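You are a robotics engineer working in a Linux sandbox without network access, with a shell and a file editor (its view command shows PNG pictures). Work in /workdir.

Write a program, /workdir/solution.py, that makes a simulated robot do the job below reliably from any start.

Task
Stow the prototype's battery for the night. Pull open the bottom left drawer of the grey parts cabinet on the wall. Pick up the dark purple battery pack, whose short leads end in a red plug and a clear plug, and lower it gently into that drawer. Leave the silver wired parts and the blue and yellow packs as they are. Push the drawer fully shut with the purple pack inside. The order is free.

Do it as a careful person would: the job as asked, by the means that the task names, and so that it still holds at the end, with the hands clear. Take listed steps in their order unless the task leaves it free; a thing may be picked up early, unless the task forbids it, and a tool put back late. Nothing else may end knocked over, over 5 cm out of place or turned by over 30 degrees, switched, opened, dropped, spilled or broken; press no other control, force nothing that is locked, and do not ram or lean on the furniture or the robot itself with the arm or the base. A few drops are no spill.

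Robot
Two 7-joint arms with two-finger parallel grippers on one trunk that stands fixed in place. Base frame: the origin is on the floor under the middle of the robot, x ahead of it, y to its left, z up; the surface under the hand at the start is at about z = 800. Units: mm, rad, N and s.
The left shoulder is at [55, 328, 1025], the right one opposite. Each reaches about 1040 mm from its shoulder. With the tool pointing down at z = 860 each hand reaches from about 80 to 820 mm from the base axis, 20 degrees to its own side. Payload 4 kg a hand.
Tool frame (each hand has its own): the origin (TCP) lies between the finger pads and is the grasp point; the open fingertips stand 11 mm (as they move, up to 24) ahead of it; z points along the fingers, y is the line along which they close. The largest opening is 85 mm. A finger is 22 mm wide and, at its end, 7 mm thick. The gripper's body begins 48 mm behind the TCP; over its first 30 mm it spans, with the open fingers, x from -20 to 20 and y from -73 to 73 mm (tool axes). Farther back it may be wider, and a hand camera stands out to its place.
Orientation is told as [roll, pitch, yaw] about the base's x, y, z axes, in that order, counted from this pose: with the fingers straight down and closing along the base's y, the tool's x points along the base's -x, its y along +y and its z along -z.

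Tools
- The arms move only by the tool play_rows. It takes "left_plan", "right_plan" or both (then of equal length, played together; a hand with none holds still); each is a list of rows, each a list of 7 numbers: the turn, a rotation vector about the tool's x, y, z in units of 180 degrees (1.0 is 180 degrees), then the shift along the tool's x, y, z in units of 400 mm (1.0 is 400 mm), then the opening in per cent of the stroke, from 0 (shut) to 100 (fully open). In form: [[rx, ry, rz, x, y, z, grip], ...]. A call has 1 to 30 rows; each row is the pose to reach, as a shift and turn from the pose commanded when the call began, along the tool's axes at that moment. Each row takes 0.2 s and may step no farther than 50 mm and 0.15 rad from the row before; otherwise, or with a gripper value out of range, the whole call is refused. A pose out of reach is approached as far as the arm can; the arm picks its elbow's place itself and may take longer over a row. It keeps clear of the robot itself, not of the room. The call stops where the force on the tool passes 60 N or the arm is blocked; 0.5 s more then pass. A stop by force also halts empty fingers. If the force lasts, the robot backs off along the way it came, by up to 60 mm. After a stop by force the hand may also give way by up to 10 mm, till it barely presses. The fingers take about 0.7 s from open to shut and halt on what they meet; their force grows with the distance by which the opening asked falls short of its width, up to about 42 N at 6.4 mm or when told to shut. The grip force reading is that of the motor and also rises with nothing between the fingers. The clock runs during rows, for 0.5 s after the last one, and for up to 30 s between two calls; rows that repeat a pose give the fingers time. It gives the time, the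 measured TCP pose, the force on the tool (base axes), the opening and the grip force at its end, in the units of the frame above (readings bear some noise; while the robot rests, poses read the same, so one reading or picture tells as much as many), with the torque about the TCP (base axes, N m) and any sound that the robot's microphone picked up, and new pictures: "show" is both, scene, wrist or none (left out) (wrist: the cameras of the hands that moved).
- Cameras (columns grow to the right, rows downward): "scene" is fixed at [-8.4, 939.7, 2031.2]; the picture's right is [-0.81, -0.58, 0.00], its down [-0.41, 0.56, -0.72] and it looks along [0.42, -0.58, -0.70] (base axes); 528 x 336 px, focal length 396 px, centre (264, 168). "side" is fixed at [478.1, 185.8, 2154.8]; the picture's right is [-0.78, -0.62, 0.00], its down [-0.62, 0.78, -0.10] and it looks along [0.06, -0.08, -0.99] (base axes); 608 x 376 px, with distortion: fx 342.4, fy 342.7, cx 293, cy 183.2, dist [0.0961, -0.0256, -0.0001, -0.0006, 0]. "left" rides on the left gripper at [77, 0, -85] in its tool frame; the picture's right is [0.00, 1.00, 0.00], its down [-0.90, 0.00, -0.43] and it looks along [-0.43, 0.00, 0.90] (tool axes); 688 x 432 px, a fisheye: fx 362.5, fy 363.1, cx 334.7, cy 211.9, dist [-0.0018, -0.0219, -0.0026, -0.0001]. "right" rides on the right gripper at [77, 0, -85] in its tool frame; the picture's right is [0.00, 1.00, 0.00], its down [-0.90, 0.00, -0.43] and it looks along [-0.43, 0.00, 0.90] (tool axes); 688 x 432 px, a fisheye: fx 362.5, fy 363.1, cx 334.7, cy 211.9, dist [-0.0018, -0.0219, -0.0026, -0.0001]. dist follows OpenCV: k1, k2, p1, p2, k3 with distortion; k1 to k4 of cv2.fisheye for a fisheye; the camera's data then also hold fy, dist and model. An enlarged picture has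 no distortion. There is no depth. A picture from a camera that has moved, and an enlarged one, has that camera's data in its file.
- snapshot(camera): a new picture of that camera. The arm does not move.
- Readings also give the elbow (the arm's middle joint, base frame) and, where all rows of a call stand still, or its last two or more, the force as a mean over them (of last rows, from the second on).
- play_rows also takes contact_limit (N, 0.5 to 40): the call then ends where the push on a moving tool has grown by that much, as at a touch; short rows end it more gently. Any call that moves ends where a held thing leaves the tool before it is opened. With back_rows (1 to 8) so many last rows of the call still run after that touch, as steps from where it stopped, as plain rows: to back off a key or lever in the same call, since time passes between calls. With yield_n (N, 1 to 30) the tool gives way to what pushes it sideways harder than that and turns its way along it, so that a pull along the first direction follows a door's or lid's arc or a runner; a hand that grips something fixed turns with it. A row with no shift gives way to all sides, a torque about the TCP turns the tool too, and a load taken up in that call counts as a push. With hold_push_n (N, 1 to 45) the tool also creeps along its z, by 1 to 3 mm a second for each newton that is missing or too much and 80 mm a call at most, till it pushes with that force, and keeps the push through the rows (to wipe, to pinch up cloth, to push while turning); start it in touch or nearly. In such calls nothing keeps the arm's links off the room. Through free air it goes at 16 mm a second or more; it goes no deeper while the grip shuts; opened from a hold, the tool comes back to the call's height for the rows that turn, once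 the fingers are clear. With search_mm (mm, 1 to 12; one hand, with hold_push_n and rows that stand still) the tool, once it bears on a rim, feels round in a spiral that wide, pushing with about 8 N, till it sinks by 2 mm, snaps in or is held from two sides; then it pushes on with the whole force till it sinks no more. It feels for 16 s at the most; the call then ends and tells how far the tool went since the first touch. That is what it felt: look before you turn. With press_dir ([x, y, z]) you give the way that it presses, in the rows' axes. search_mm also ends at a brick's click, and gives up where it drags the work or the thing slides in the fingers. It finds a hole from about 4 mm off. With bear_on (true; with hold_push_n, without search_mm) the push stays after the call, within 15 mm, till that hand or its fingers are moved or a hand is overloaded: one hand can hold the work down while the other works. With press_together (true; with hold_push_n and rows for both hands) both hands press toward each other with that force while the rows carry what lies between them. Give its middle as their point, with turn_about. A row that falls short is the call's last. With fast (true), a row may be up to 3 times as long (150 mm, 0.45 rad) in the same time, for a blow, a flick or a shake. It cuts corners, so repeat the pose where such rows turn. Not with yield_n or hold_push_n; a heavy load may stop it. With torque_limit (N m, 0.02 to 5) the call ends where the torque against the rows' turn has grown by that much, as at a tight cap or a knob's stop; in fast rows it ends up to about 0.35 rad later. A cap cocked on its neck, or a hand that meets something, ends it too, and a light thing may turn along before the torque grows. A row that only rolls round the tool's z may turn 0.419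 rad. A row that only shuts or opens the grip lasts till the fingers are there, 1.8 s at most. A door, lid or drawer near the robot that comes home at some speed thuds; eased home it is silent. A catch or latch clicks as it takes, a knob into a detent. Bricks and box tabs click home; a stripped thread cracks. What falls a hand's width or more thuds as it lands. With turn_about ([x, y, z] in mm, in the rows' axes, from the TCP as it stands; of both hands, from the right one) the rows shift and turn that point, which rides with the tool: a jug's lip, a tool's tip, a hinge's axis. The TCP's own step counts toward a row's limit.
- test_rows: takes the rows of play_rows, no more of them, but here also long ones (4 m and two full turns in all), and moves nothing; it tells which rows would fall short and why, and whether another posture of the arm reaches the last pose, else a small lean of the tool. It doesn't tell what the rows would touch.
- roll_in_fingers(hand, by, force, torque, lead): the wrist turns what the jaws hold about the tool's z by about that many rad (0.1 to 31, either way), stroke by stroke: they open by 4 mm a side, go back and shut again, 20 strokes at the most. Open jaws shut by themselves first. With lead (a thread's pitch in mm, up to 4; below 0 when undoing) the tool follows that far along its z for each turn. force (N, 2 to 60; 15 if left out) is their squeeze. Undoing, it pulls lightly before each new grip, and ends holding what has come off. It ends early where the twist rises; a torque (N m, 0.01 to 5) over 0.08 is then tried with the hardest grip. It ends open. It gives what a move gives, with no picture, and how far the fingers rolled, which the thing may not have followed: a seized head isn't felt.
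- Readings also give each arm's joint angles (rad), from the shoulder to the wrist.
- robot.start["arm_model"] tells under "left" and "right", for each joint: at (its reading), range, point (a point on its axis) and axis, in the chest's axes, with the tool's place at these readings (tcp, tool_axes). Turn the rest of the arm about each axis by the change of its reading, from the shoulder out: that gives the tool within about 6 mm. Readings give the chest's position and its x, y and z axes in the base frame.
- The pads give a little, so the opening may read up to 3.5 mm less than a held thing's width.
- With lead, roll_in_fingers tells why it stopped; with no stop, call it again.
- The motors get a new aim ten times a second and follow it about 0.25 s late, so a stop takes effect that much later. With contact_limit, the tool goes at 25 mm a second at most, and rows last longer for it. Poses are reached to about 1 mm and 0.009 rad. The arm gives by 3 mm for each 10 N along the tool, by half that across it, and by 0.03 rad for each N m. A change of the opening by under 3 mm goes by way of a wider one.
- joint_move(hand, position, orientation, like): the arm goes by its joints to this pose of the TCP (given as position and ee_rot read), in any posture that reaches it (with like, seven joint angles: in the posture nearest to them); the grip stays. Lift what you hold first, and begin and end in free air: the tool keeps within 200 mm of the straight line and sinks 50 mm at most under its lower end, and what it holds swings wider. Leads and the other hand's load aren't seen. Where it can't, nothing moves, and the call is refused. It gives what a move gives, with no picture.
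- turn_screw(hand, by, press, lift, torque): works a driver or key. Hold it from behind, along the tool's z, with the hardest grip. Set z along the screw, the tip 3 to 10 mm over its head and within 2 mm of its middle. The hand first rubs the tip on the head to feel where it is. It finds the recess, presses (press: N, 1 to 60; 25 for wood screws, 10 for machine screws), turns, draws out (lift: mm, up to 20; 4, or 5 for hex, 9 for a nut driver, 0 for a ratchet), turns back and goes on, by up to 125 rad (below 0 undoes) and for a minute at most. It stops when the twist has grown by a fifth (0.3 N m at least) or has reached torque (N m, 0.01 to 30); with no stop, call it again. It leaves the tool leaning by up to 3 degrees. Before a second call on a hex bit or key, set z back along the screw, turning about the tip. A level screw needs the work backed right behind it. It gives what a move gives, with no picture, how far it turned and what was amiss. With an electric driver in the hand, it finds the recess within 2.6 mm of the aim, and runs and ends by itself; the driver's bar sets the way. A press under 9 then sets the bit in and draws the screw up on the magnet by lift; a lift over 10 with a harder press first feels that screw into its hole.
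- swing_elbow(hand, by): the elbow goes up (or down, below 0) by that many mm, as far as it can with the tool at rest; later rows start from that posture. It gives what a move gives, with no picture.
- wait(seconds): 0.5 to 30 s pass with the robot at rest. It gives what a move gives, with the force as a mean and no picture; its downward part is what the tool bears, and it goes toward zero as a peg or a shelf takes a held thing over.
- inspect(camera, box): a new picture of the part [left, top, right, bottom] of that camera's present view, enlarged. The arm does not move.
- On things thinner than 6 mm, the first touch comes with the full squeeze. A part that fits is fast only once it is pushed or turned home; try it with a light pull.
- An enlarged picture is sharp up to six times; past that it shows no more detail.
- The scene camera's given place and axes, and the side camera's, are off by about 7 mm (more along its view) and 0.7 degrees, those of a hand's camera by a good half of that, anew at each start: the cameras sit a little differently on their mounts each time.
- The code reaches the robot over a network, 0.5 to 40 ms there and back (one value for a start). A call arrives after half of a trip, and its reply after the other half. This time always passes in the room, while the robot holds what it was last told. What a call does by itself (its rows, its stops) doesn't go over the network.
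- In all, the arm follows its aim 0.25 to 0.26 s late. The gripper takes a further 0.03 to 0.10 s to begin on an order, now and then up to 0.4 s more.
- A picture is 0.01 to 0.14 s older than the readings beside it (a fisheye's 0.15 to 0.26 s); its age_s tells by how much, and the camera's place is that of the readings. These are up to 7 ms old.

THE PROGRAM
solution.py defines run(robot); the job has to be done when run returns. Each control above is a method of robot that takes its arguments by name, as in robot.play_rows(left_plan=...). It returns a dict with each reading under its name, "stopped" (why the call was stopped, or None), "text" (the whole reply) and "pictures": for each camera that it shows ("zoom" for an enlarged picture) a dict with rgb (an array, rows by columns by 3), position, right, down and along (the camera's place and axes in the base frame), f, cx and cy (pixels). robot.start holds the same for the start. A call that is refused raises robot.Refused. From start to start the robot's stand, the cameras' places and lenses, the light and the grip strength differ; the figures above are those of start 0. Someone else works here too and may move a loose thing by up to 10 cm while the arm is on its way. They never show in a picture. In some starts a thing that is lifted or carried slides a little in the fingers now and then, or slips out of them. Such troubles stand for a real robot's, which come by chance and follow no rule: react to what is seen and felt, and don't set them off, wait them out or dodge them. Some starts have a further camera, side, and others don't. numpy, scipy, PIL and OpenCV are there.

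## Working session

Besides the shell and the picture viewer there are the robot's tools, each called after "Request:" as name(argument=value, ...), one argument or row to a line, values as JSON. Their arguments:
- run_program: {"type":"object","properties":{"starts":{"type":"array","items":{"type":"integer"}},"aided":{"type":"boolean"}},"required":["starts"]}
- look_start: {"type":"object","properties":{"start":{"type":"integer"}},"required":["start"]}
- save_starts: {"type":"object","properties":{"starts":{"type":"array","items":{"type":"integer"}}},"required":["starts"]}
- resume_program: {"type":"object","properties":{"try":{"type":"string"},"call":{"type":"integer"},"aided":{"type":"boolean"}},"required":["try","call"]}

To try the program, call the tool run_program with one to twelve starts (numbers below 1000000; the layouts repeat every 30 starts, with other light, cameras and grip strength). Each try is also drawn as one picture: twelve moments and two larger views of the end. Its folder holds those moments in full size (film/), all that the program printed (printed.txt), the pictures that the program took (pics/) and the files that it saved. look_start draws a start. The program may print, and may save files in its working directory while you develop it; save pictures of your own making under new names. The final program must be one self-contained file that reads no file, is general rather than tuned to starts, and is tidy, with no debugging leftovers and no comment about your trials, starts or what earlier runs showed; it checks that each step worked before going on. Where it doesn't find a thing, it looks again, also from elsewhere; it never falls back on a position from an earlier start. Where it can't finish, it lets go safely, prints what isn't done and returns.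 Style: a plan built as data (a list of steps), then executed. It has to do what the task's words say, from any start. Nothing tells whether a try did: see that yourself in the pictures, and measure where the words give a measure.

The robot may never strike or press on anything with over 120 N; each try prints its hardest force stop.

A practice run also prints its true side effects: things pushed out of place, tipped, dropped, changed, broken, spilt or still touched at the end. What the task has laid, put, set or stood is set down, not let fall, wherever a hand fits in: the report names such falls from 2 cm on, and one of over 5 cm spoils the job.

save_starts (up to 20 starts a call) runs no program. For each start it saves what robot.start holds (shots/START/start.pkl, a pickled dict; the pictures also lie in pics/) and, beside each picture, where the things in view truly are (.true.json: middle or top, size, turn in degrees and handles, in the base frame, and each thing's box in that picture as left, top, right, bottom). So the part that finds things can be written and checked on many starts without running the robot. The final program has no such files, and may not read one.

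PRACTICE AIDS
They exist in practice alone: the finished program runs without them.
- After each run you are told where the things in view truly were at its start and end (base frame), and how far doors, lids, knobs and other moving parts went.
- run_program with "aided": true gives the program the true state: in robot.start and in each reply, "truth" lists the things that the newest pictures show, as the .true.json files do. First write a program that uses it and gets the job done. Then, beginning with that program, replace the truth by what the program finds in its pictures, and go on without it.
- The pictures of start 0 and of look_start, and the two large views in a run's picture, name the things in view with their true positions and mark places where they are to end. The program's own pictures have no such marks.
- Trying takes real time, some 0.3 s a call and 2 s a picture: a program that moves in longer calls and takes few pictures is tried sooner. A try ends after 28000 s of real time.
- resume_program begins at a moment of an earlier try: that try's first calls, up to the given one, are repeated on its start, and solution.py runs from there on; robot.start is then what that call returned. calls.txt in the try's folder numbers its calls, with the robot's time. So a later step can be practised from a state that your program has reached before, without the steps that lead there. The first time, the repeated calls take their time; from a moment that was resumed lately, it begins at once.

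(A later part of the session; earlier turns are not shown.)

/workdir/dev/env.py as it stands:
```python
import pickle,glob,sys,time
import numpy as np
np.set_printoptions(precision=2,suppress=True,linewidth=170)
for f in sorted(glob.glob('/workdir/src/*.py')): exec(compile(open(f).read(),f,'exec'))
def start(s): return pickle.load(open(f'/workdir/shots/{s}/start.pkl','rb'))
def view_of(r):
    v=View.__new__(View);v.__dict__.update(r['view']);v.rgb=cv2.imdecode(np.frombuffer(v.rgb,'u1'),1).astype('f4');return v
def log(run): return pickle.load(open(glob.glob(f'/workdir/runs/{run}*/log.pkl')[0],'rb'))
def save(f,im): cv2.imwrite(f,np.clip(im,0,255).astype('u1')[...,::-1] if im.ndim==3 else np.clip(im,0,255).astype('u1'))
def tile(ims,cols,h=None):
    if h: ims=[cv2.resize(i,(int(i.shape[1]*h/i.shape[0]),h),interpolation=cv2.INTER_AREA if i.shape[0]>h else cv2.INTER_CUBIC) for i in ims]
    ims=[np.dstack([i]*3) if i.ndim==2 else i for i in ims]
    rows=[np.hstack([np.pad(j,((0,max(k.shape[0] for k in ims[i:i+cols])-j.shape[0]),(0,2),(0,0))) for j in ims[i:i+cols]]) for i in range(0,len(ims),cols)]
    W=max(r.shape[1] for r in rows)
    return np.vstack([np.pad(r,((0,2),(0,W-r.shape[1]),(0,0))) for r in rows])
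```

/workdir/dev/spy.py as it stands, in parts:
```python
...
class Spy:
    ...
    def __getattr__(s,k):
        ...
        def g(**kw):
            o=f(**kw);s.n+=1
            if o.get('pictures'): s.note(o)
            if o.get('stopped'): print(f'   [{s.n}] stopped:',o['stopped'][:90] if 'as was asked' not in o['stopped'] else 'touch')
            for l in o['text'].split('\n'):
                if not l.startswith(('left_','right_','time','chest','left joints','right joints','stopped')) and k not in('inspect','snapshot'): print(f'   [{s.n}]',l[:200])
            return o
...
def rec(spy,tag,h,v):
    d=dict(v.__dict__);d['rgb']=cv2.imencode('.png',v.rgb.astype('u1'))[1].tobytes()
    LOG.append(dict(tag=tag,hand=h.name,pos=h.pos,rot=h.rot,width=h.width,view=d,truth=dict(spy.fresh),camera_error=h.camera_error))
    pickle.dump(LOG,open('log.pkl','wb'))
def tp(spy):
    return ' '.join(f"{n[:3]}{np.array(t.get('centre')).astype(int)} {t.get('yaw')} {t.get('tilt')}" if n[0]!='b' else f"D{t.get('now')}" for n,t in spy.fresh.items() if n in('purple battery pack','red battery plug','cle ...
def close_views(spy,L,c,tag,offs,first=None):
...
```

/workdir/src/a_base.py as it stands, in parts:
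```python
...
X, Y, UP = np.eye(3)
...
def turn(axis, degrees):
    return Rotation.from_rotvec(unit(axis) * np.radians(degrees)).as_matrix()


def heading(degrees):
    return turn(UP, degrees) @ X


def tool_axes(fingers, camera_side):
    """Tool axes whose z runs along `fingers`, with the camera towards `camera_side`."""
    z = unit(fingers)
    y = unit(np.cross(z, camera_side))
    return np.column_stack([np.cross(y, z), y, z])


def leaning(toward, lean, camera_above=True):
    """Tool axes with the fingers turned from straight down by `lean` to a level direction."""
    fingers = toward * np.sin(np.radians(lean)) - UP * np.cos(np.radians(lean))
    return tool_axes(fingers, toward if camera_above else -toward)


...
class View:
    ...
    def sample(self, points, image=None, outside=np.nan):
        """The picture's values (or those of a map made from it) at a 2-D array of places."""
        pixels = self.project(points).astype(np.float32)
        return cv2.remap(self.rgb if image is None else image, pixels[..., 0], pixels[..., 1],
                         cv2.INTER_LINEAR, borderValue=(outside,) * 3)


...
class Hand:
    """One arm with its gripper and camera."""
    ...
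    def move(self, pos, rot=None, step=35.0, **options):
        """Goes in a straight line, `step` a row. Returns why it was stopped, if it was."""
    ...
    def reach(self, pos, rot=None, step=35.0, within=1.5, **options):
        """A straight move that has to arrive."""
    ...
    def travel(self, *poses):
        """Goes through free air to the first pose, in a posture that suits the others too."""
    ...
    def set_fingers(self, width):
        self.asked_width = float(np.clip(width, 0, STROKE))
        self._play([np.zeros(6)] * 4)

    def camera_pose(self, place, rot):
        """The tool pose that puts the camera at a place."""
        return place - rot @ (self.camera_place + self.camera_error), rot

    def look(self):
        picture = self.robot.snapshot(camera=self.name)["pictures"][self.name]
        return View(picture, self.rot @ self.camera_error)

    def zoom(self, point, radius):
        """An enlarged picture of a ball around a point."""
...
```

View /workdir/view/a.png

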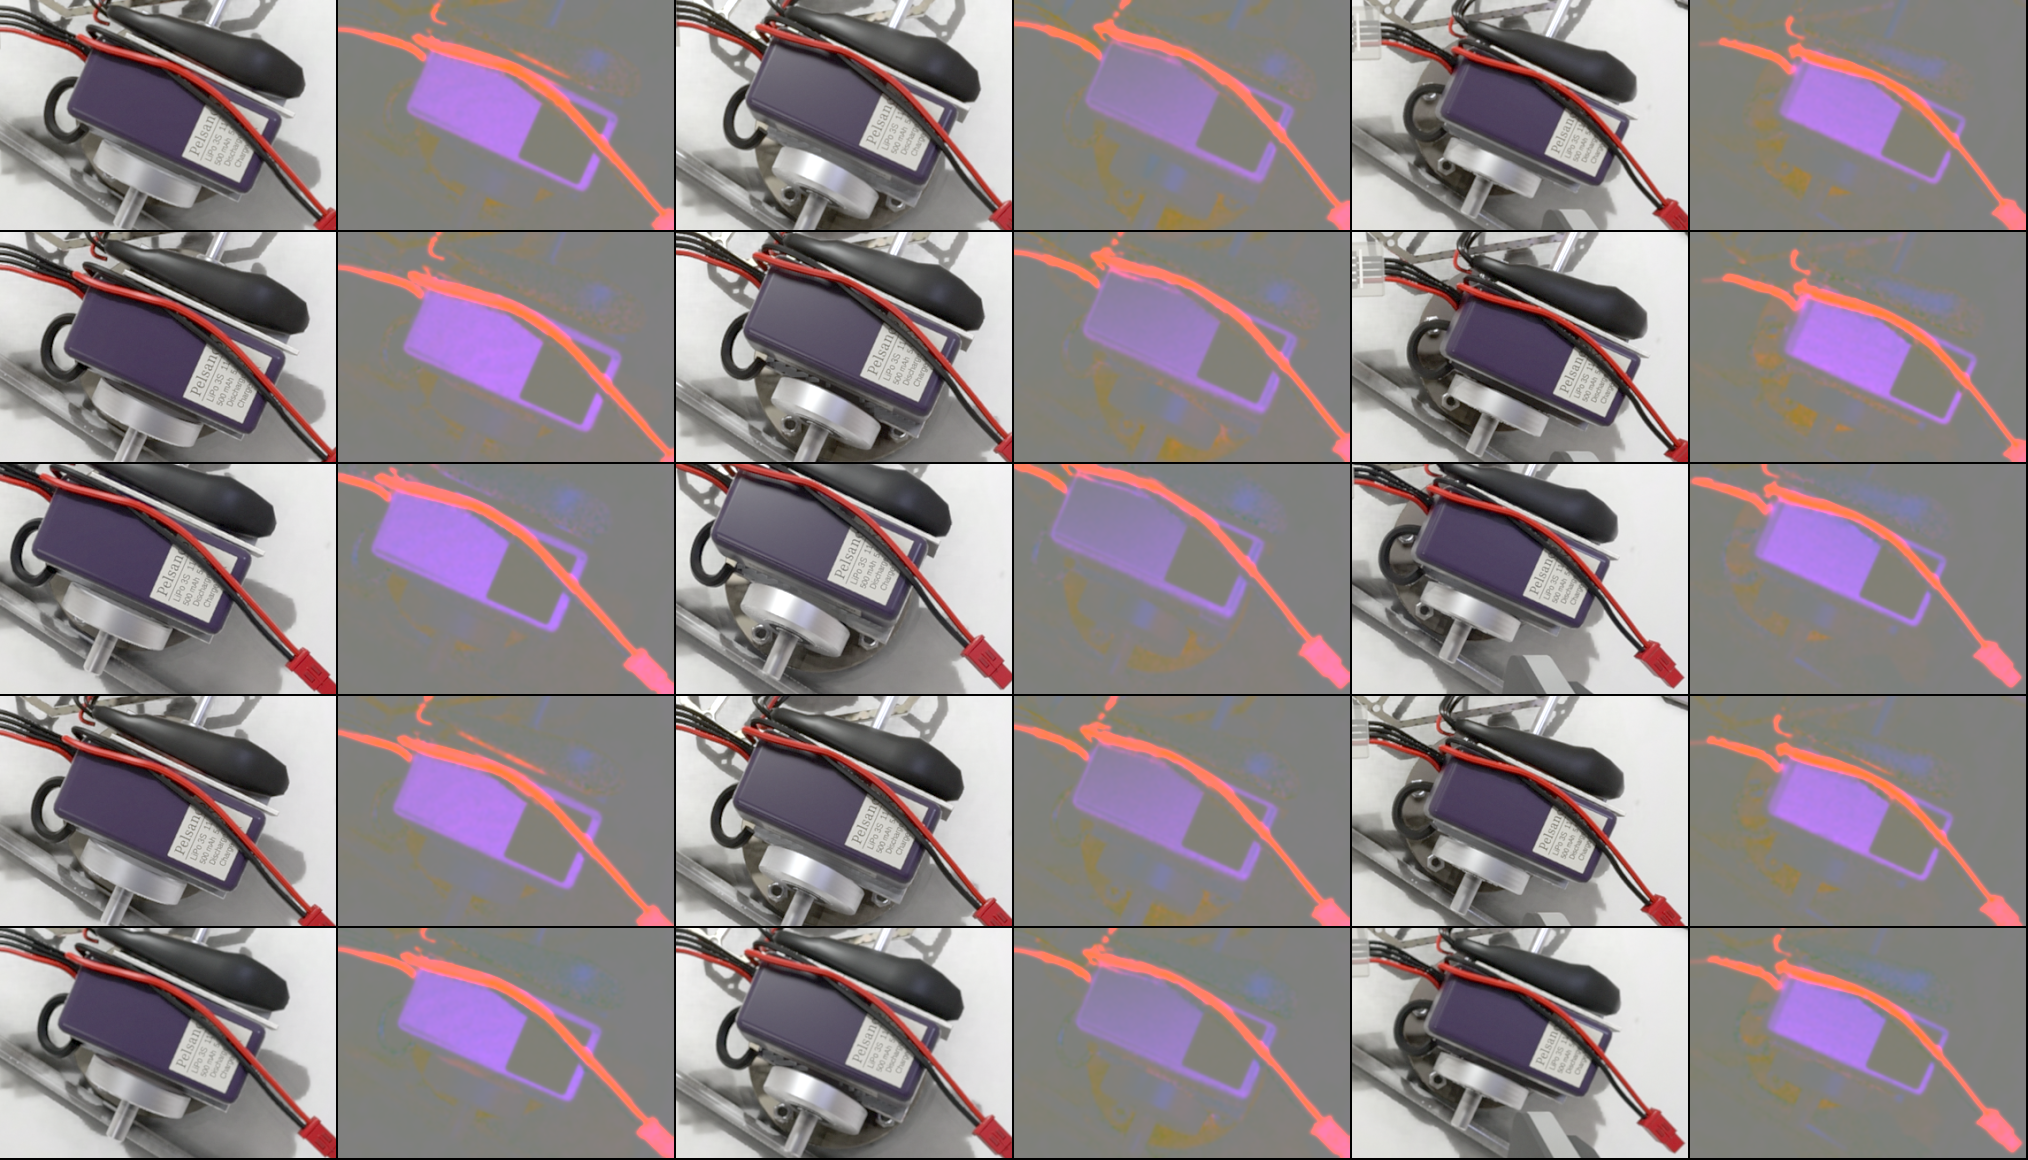

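```bash
cd /workdir && cat > /tmp/b.py <<'E'
exec(open('/workdir/dev/env.py').read())
ims=[]
def white(rgb):
    f=rgb.reshape(-1,3);l=f.mean(1);ok=(f.max(1)<250)&(l>np.percentile(l,55));return np.median(f[ok],0)
def pair(im,s):
    g=np.log(cv2.GaussianBlur(im,(0,0),s)+0.02)
    return [255*im**0.6*0.9,np.dstack([128+200*(g[...,0]-g[...,1]),128+0*g[...,0],128+200*(g[...,2]-g[...,1])])]
for run in ('010','012_start1','012_start5'):
    L=log(run)
    for r in [r for r in L if r['tag']=='edge'][:3]:
        v=view_of(r);t=r['truth']['purple battery pack'];a=heading(t['yaw']);b=np.cross(UP,a)
        u,w=np.meshgrid(np.arange(-50,50,.3),np.arange(-28,28,.3))
        ims+=pair(np.nan_to_num(v.sample(np.array(t['centre'])+UP*14+u[...,None]*a-w[...,None]*b))/white(v.rgb),1)
A=tile(ims,6);ims=[]
for run in ('011','012_start3'):
    for r in [r for r in log(run) if r['tag']=='survey']:
        v=view_of(r);ims+=pair(v.rgb[:280]/white(v.rgb),1)
B=tile(ims,4);B=cv2.resize(B,(A.shape[1],int(B.shape[0]*A.shape[1]/B.shape[1])),interpolation=cv2.INTER_AREA)
save('/workdir/view/a.png',np.vstack([A,B]))
E
python /tmp/b.py
```

```text
(no output)
```

View /workdir/view/a.png

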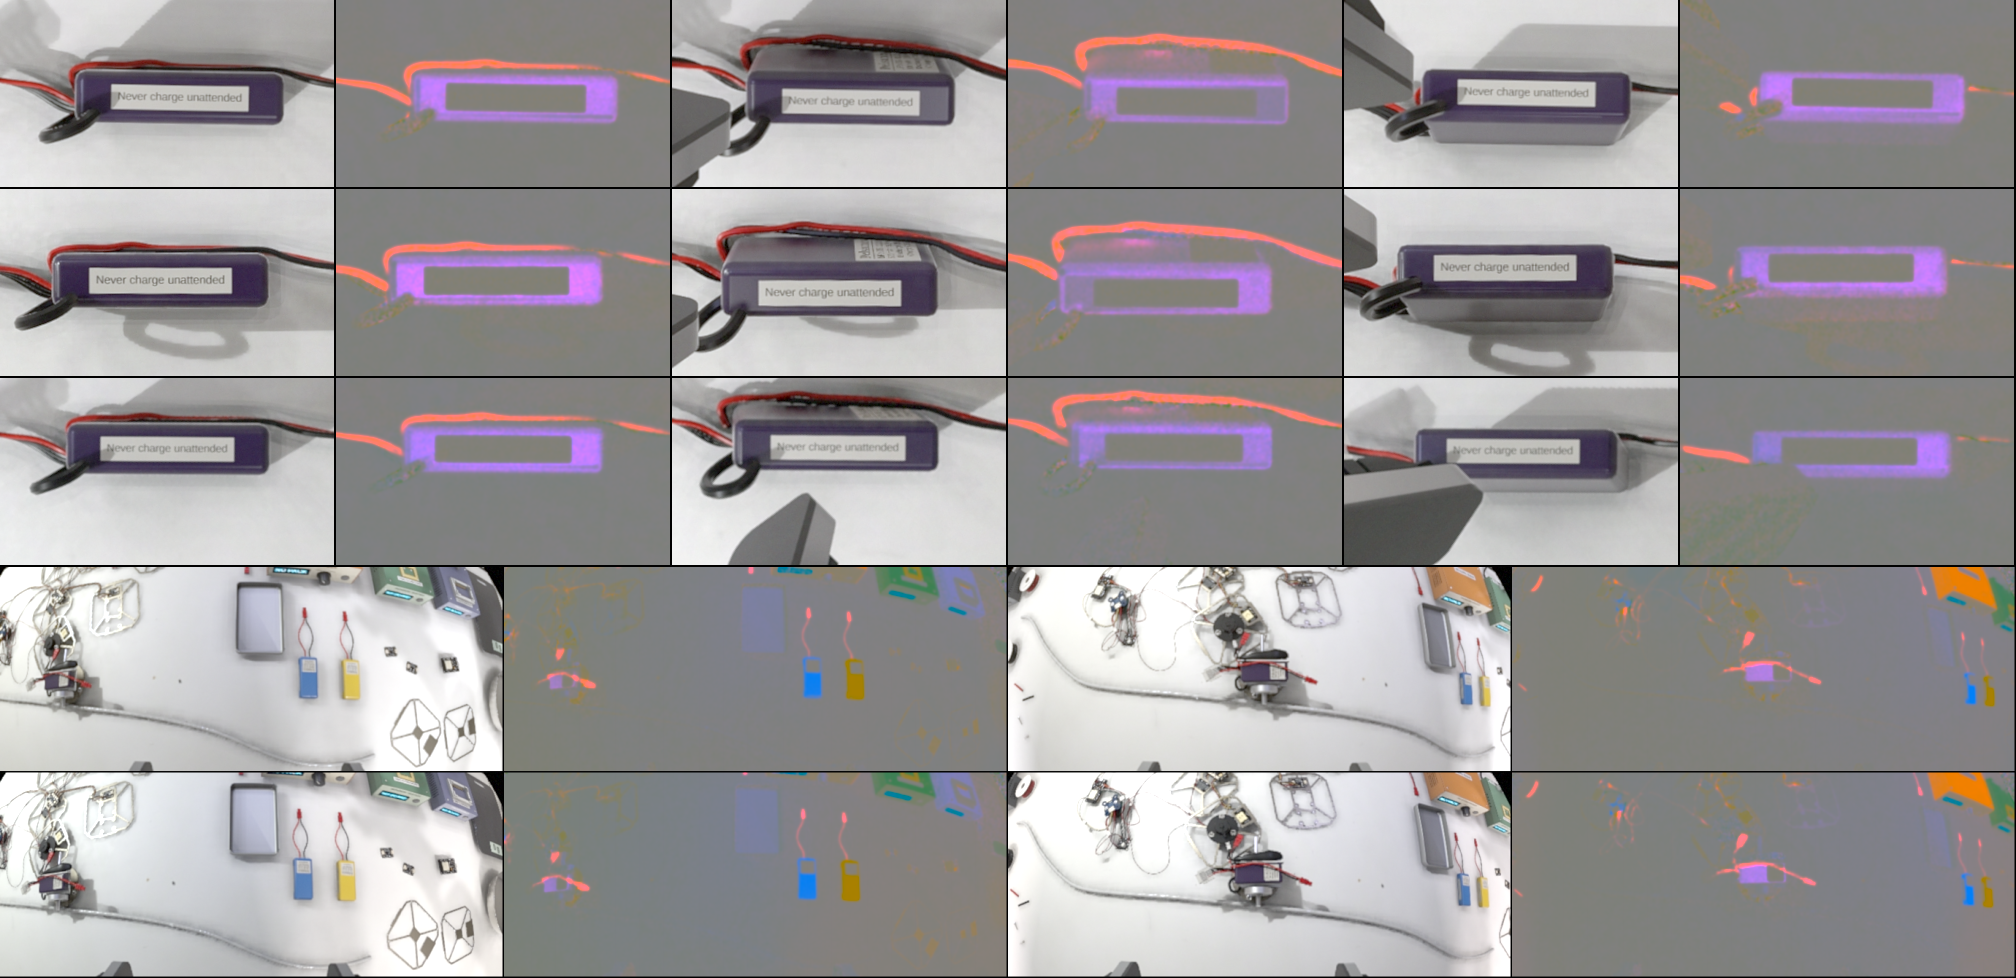

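```bash
cd /workdir && cat > /tmp/b.py <<'E'
exec(open('/workdir/dev/env.py').read())
ims=[]
def white(rgb):
    f=rgb.reshape(-1,3);l=f.mean(1);ok=(f.max(1)<250)&(l>np.percentile(l,55));return np.median(f[ok],0)
def pair(im,s):
    g=np.log(cv2.GaussianBlur(im,(0,0),s)+0.02)
    return [255*im**0.6*0.9,np.dstack([128+200*(g[...,0]-g[...,1]),128+0*g[...,0],128+200*(g[...,2]-g[...,1])])]
for run in ('012_start1','012_start3'):
    for r in [r for r in log(run) if r['tag'] in('pregrip2','held2','held2up')]:
        v=view_of(r);ims+=pair(v.rgb[40:,200:480]/white(v.rgb),1)
save('/workdir/view/a.png',tile(ims,6,440))
E
python /tmp/b.py
```

```text
(no output)
```

View /workdir/view/a.png

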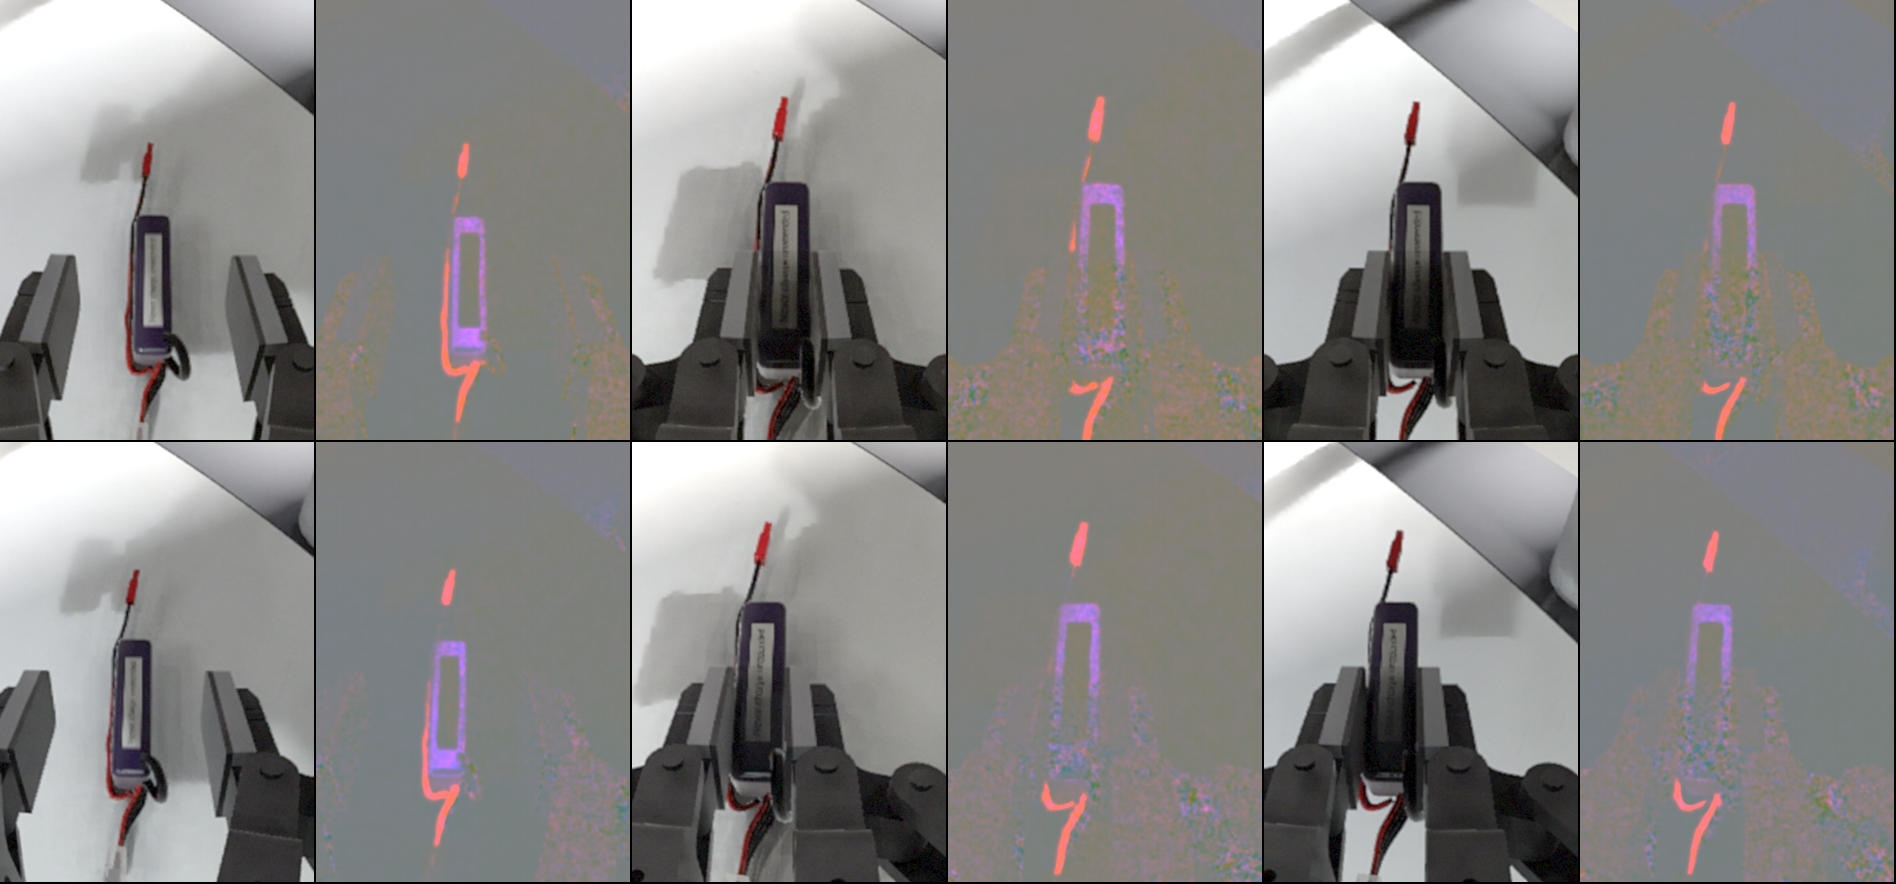

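```bash
cd /workdir && cat src/a_base.py dev/spy.py - > solution.py <<'E'
def state(spy,L,off=None,t=''):
    k=spy.truth['purple battery pack'];c=np.array(k['centre'])
    if off is not None: print(t,'w',L.width,'slid',L.rot.T@(c-L.pos)-off,k['yaw'],k['tilt'],k['foot_top_z'][1]-k['foot_top_z'][0])
    a=heading(k['yaw']);return c,a*np.sign(a@(np.array(spy.truth['red battery plug']['centre'])-c))
def run(robot):
    spy=Spy(robot);L=Hand(spy,'left');A=Hand(spy,'right');np.set_printoptions(precision=1,suppress=True)
    rec(spy,'start',L,L.look());rec(spy,'start',A,A.look())
    R=leaning(X,65,False)
    ps=[A.camera_pose(np.array([430,y,1100.]),R) for y in(-130,-50)]
    A.travel(*ps)
    for p in ps: A.reach(*p,within=4);rec(spy,'wall',A,A.look())
    tab=np.array([881,76,1104.]);inn=X;left=Y
    Rl=tool_axes(turn(UP,-10)@inn,-left);Rh=tool_axes(turn(UP,45)@inn,-left)
    ps=[A.camera_pose(tab-inn*210+left*y,Rl) for y in(-110,-10)]
    grip=tab-inn*8-left*6-Rh[:,2]*24
    A.travel((ps[0][0]-inn*100,Rl),*ps,(grip-inn*30,Rh),(grip,Rh),(grip-inn*125,Rh))
    for p in ps: A.reach(*p,within=4);rec(spy,'tab',A,A.zoom(tab,90))
    A.asked_width=25
    A.reach(grip-inn*35,Rh);A.move(grip+inn*8,Rh,step=3,contact_limit=3)
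    A.reach(A.pos-inn*2.5,Rh,within=1)
    A.set_fingers(0);shut=A.pos.copy()
    A.move(shut-inn*110,step=8,contact_limit=8);A.move(shut-inn*135,step=3,contact_limit=5)
    for x,y in ((560,300),(560,620)):
        c=np.array([x,y,1200.]);R=leaning(X,25)
        L.travel(L.camera_pose(c,R));L.move(L.pos);rec(spy,'survey',L,L.look())
    for tries in range(3):
        L.asked_width=85
        c=np.array(spy.truth['purple battery pack']['centre'])
        close_views(spy,L,c+[3,-4,-10],'cradle',[(0,0),(0,70),(0,-70)]);print(tp(spy))
        c,a=state(spy,L);l=np.cross(a,UP)
        Rp=leaning(-l,38,False);z=Rp[:,2];tcp=c+UP*2+l*1-z*18
        L.travel((tcp-z*50+UP*50,Rp),(tcp-z*35,Rp),(tcp,Rp))
        L.reach(tcp-z*35,Rp);rec(spy,'pregrip',L,L.look())
        if np.linalg.norm(state(spy,L)[0]-c)>3: print('MOVED',tp(spy));L.move(L.pos+UP*60);continue
        L.move(tcp,Rp,step=5,contact_limit=4);L.set_fingers(0)
        off=L.rot.T@(c-L.pos);rec(spy,'held1',L,L.look())
        L.move(L.pos+UP*40,step=10);L.move(L.pos+UP*50);rec(spy,'held1up',L,L.look());state(spy,L,off,'up')
        if L.width>50: break
    a2=heading(-125);Rs=np.column_stack([a2,UP,np.cross(UP,a2)])@np.column_stack([a,l,UP]).T@Rp
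    spot=np.array([340,380,814.]);down=spot-Rs@off
    L.travel((down+UP*100,Rs),(down,Rs))
    L.move(down+UP*15,Rs);rec(spy,'held1down',L,L.look());state(spy,L,off,'down')
    if L.width<50: print(tp(spy));return
    L.move(down-UP*8,Rs,step=2,contact_limit=2)
    L.set_fingers(85);L.move(L.pos-Rs[:,2]*40+UP*10,step=12);L.move(L.pos+UP*70)
    for tries in range(3):
        L.asked_width=85
        close_views(spy,L,np.array(spy.truth['purple battery pack']['centre']),'edge',[(0,0),(0,70),(0,-70)],a2);print(tp(spy))
        c,a=state(spy,L)
        if spy.truth['purple battery pack']['tilt']<70: return
        Rg=leaning(a,59);tcp=c-a*8+UP*2+Rg[:,0]*11-Rg[:,2]*24
        L.asked_width=45
        L.travel((tcp-Rg[:,2]*15+UP*45,Rg),(tcp,Rg));L.reach(tcp-Rg[:,2]*15+UP*35,Rg);rec(spy,'pregrip2',L,L.look())
        if np.linalg.norm(state(spy,L)[0]-c)>3: print('MOVED',tp(spy));L.move(L.pos+UP*60);continue
        L.move(tcp,Rg,step=6,contact_limit=3);L.set_fingers(0)
        off=L.rot.T@(c-L.pos);rec(spy,'held2',L,L.look())
        L.move(L.pos+UP*100,step=20);rec(spy,'held2up',L,L.look());state(spy,L,off,'up2')
        if L.width>10: break
    RP=leaning(inn,41);end=tab+inn*(-125+3+83+3)+UP*(-32+23)
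    at=lambda dx,dz: end+inn*dx+UP*dz-RP@off
    L.travel((at(-330,90)+left*200,RP),(at(-60,80),RP),(at(0,20),RP),(at(0,0),RP))
    L.reach(at(-60,80),RP);rec(spy,'held2drawer',L,L.look());state(spy,L,off,'drawer')
    rec(spy,'side',A,A.zoom(L.pos+L.rot@off,90))
    if L.width<10: print(tp(spy));return
    for dx,dz in ((-45,42),(-20,30),(0,24),(0,-5)):
        L.move(at(dx,dz),RP,step=4,contact_limit=2.5);rec(spy,'insert',A,A.zoom(L.pos+L.rot@off,90))
    print(L.pos-at(dx,dz),tp(spy))
    L.set_fingers(21);rec(spy,'released',A,A.zoom(end,90))
    L.move(L.pos+UP*45-inn*15,step=10);L.asked_width=85;L.move(at(-70,100),RP);rec(spy,'stowed',L,L.zoom(end,110));print(tp(spy))
    L.move(at(-230,100)+left*150)
    A.move(shut-inn*12,step=8,contact_limit=6)
    A.move(shut+inn*8,step=2,contact_limit=5);print(A.pos-shut,A.force)
    A.set_fingers(25);A.move(A.pos-inn*40,step=10);A.move(*ps[1]);rec(spy,'shut',A,A.zoom(tab,90))
E
sed -i "s/if o.get('stopped'): print(f'   \[{s.n}\] stopped:',o\['stopped'\]\[:90\] if 'as was asked' not in o\['stopped'\] else 'touch')/if o.get('stopped') and 'as was asked' not in o['stopped']: print(f'   [{s.n}] stopped:',o['stopped'][:70])/; /print('views',d)/d" solution.py dev/spy.py; cp solution.py dev/collect2_full.py
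```

```text
(no output)
```

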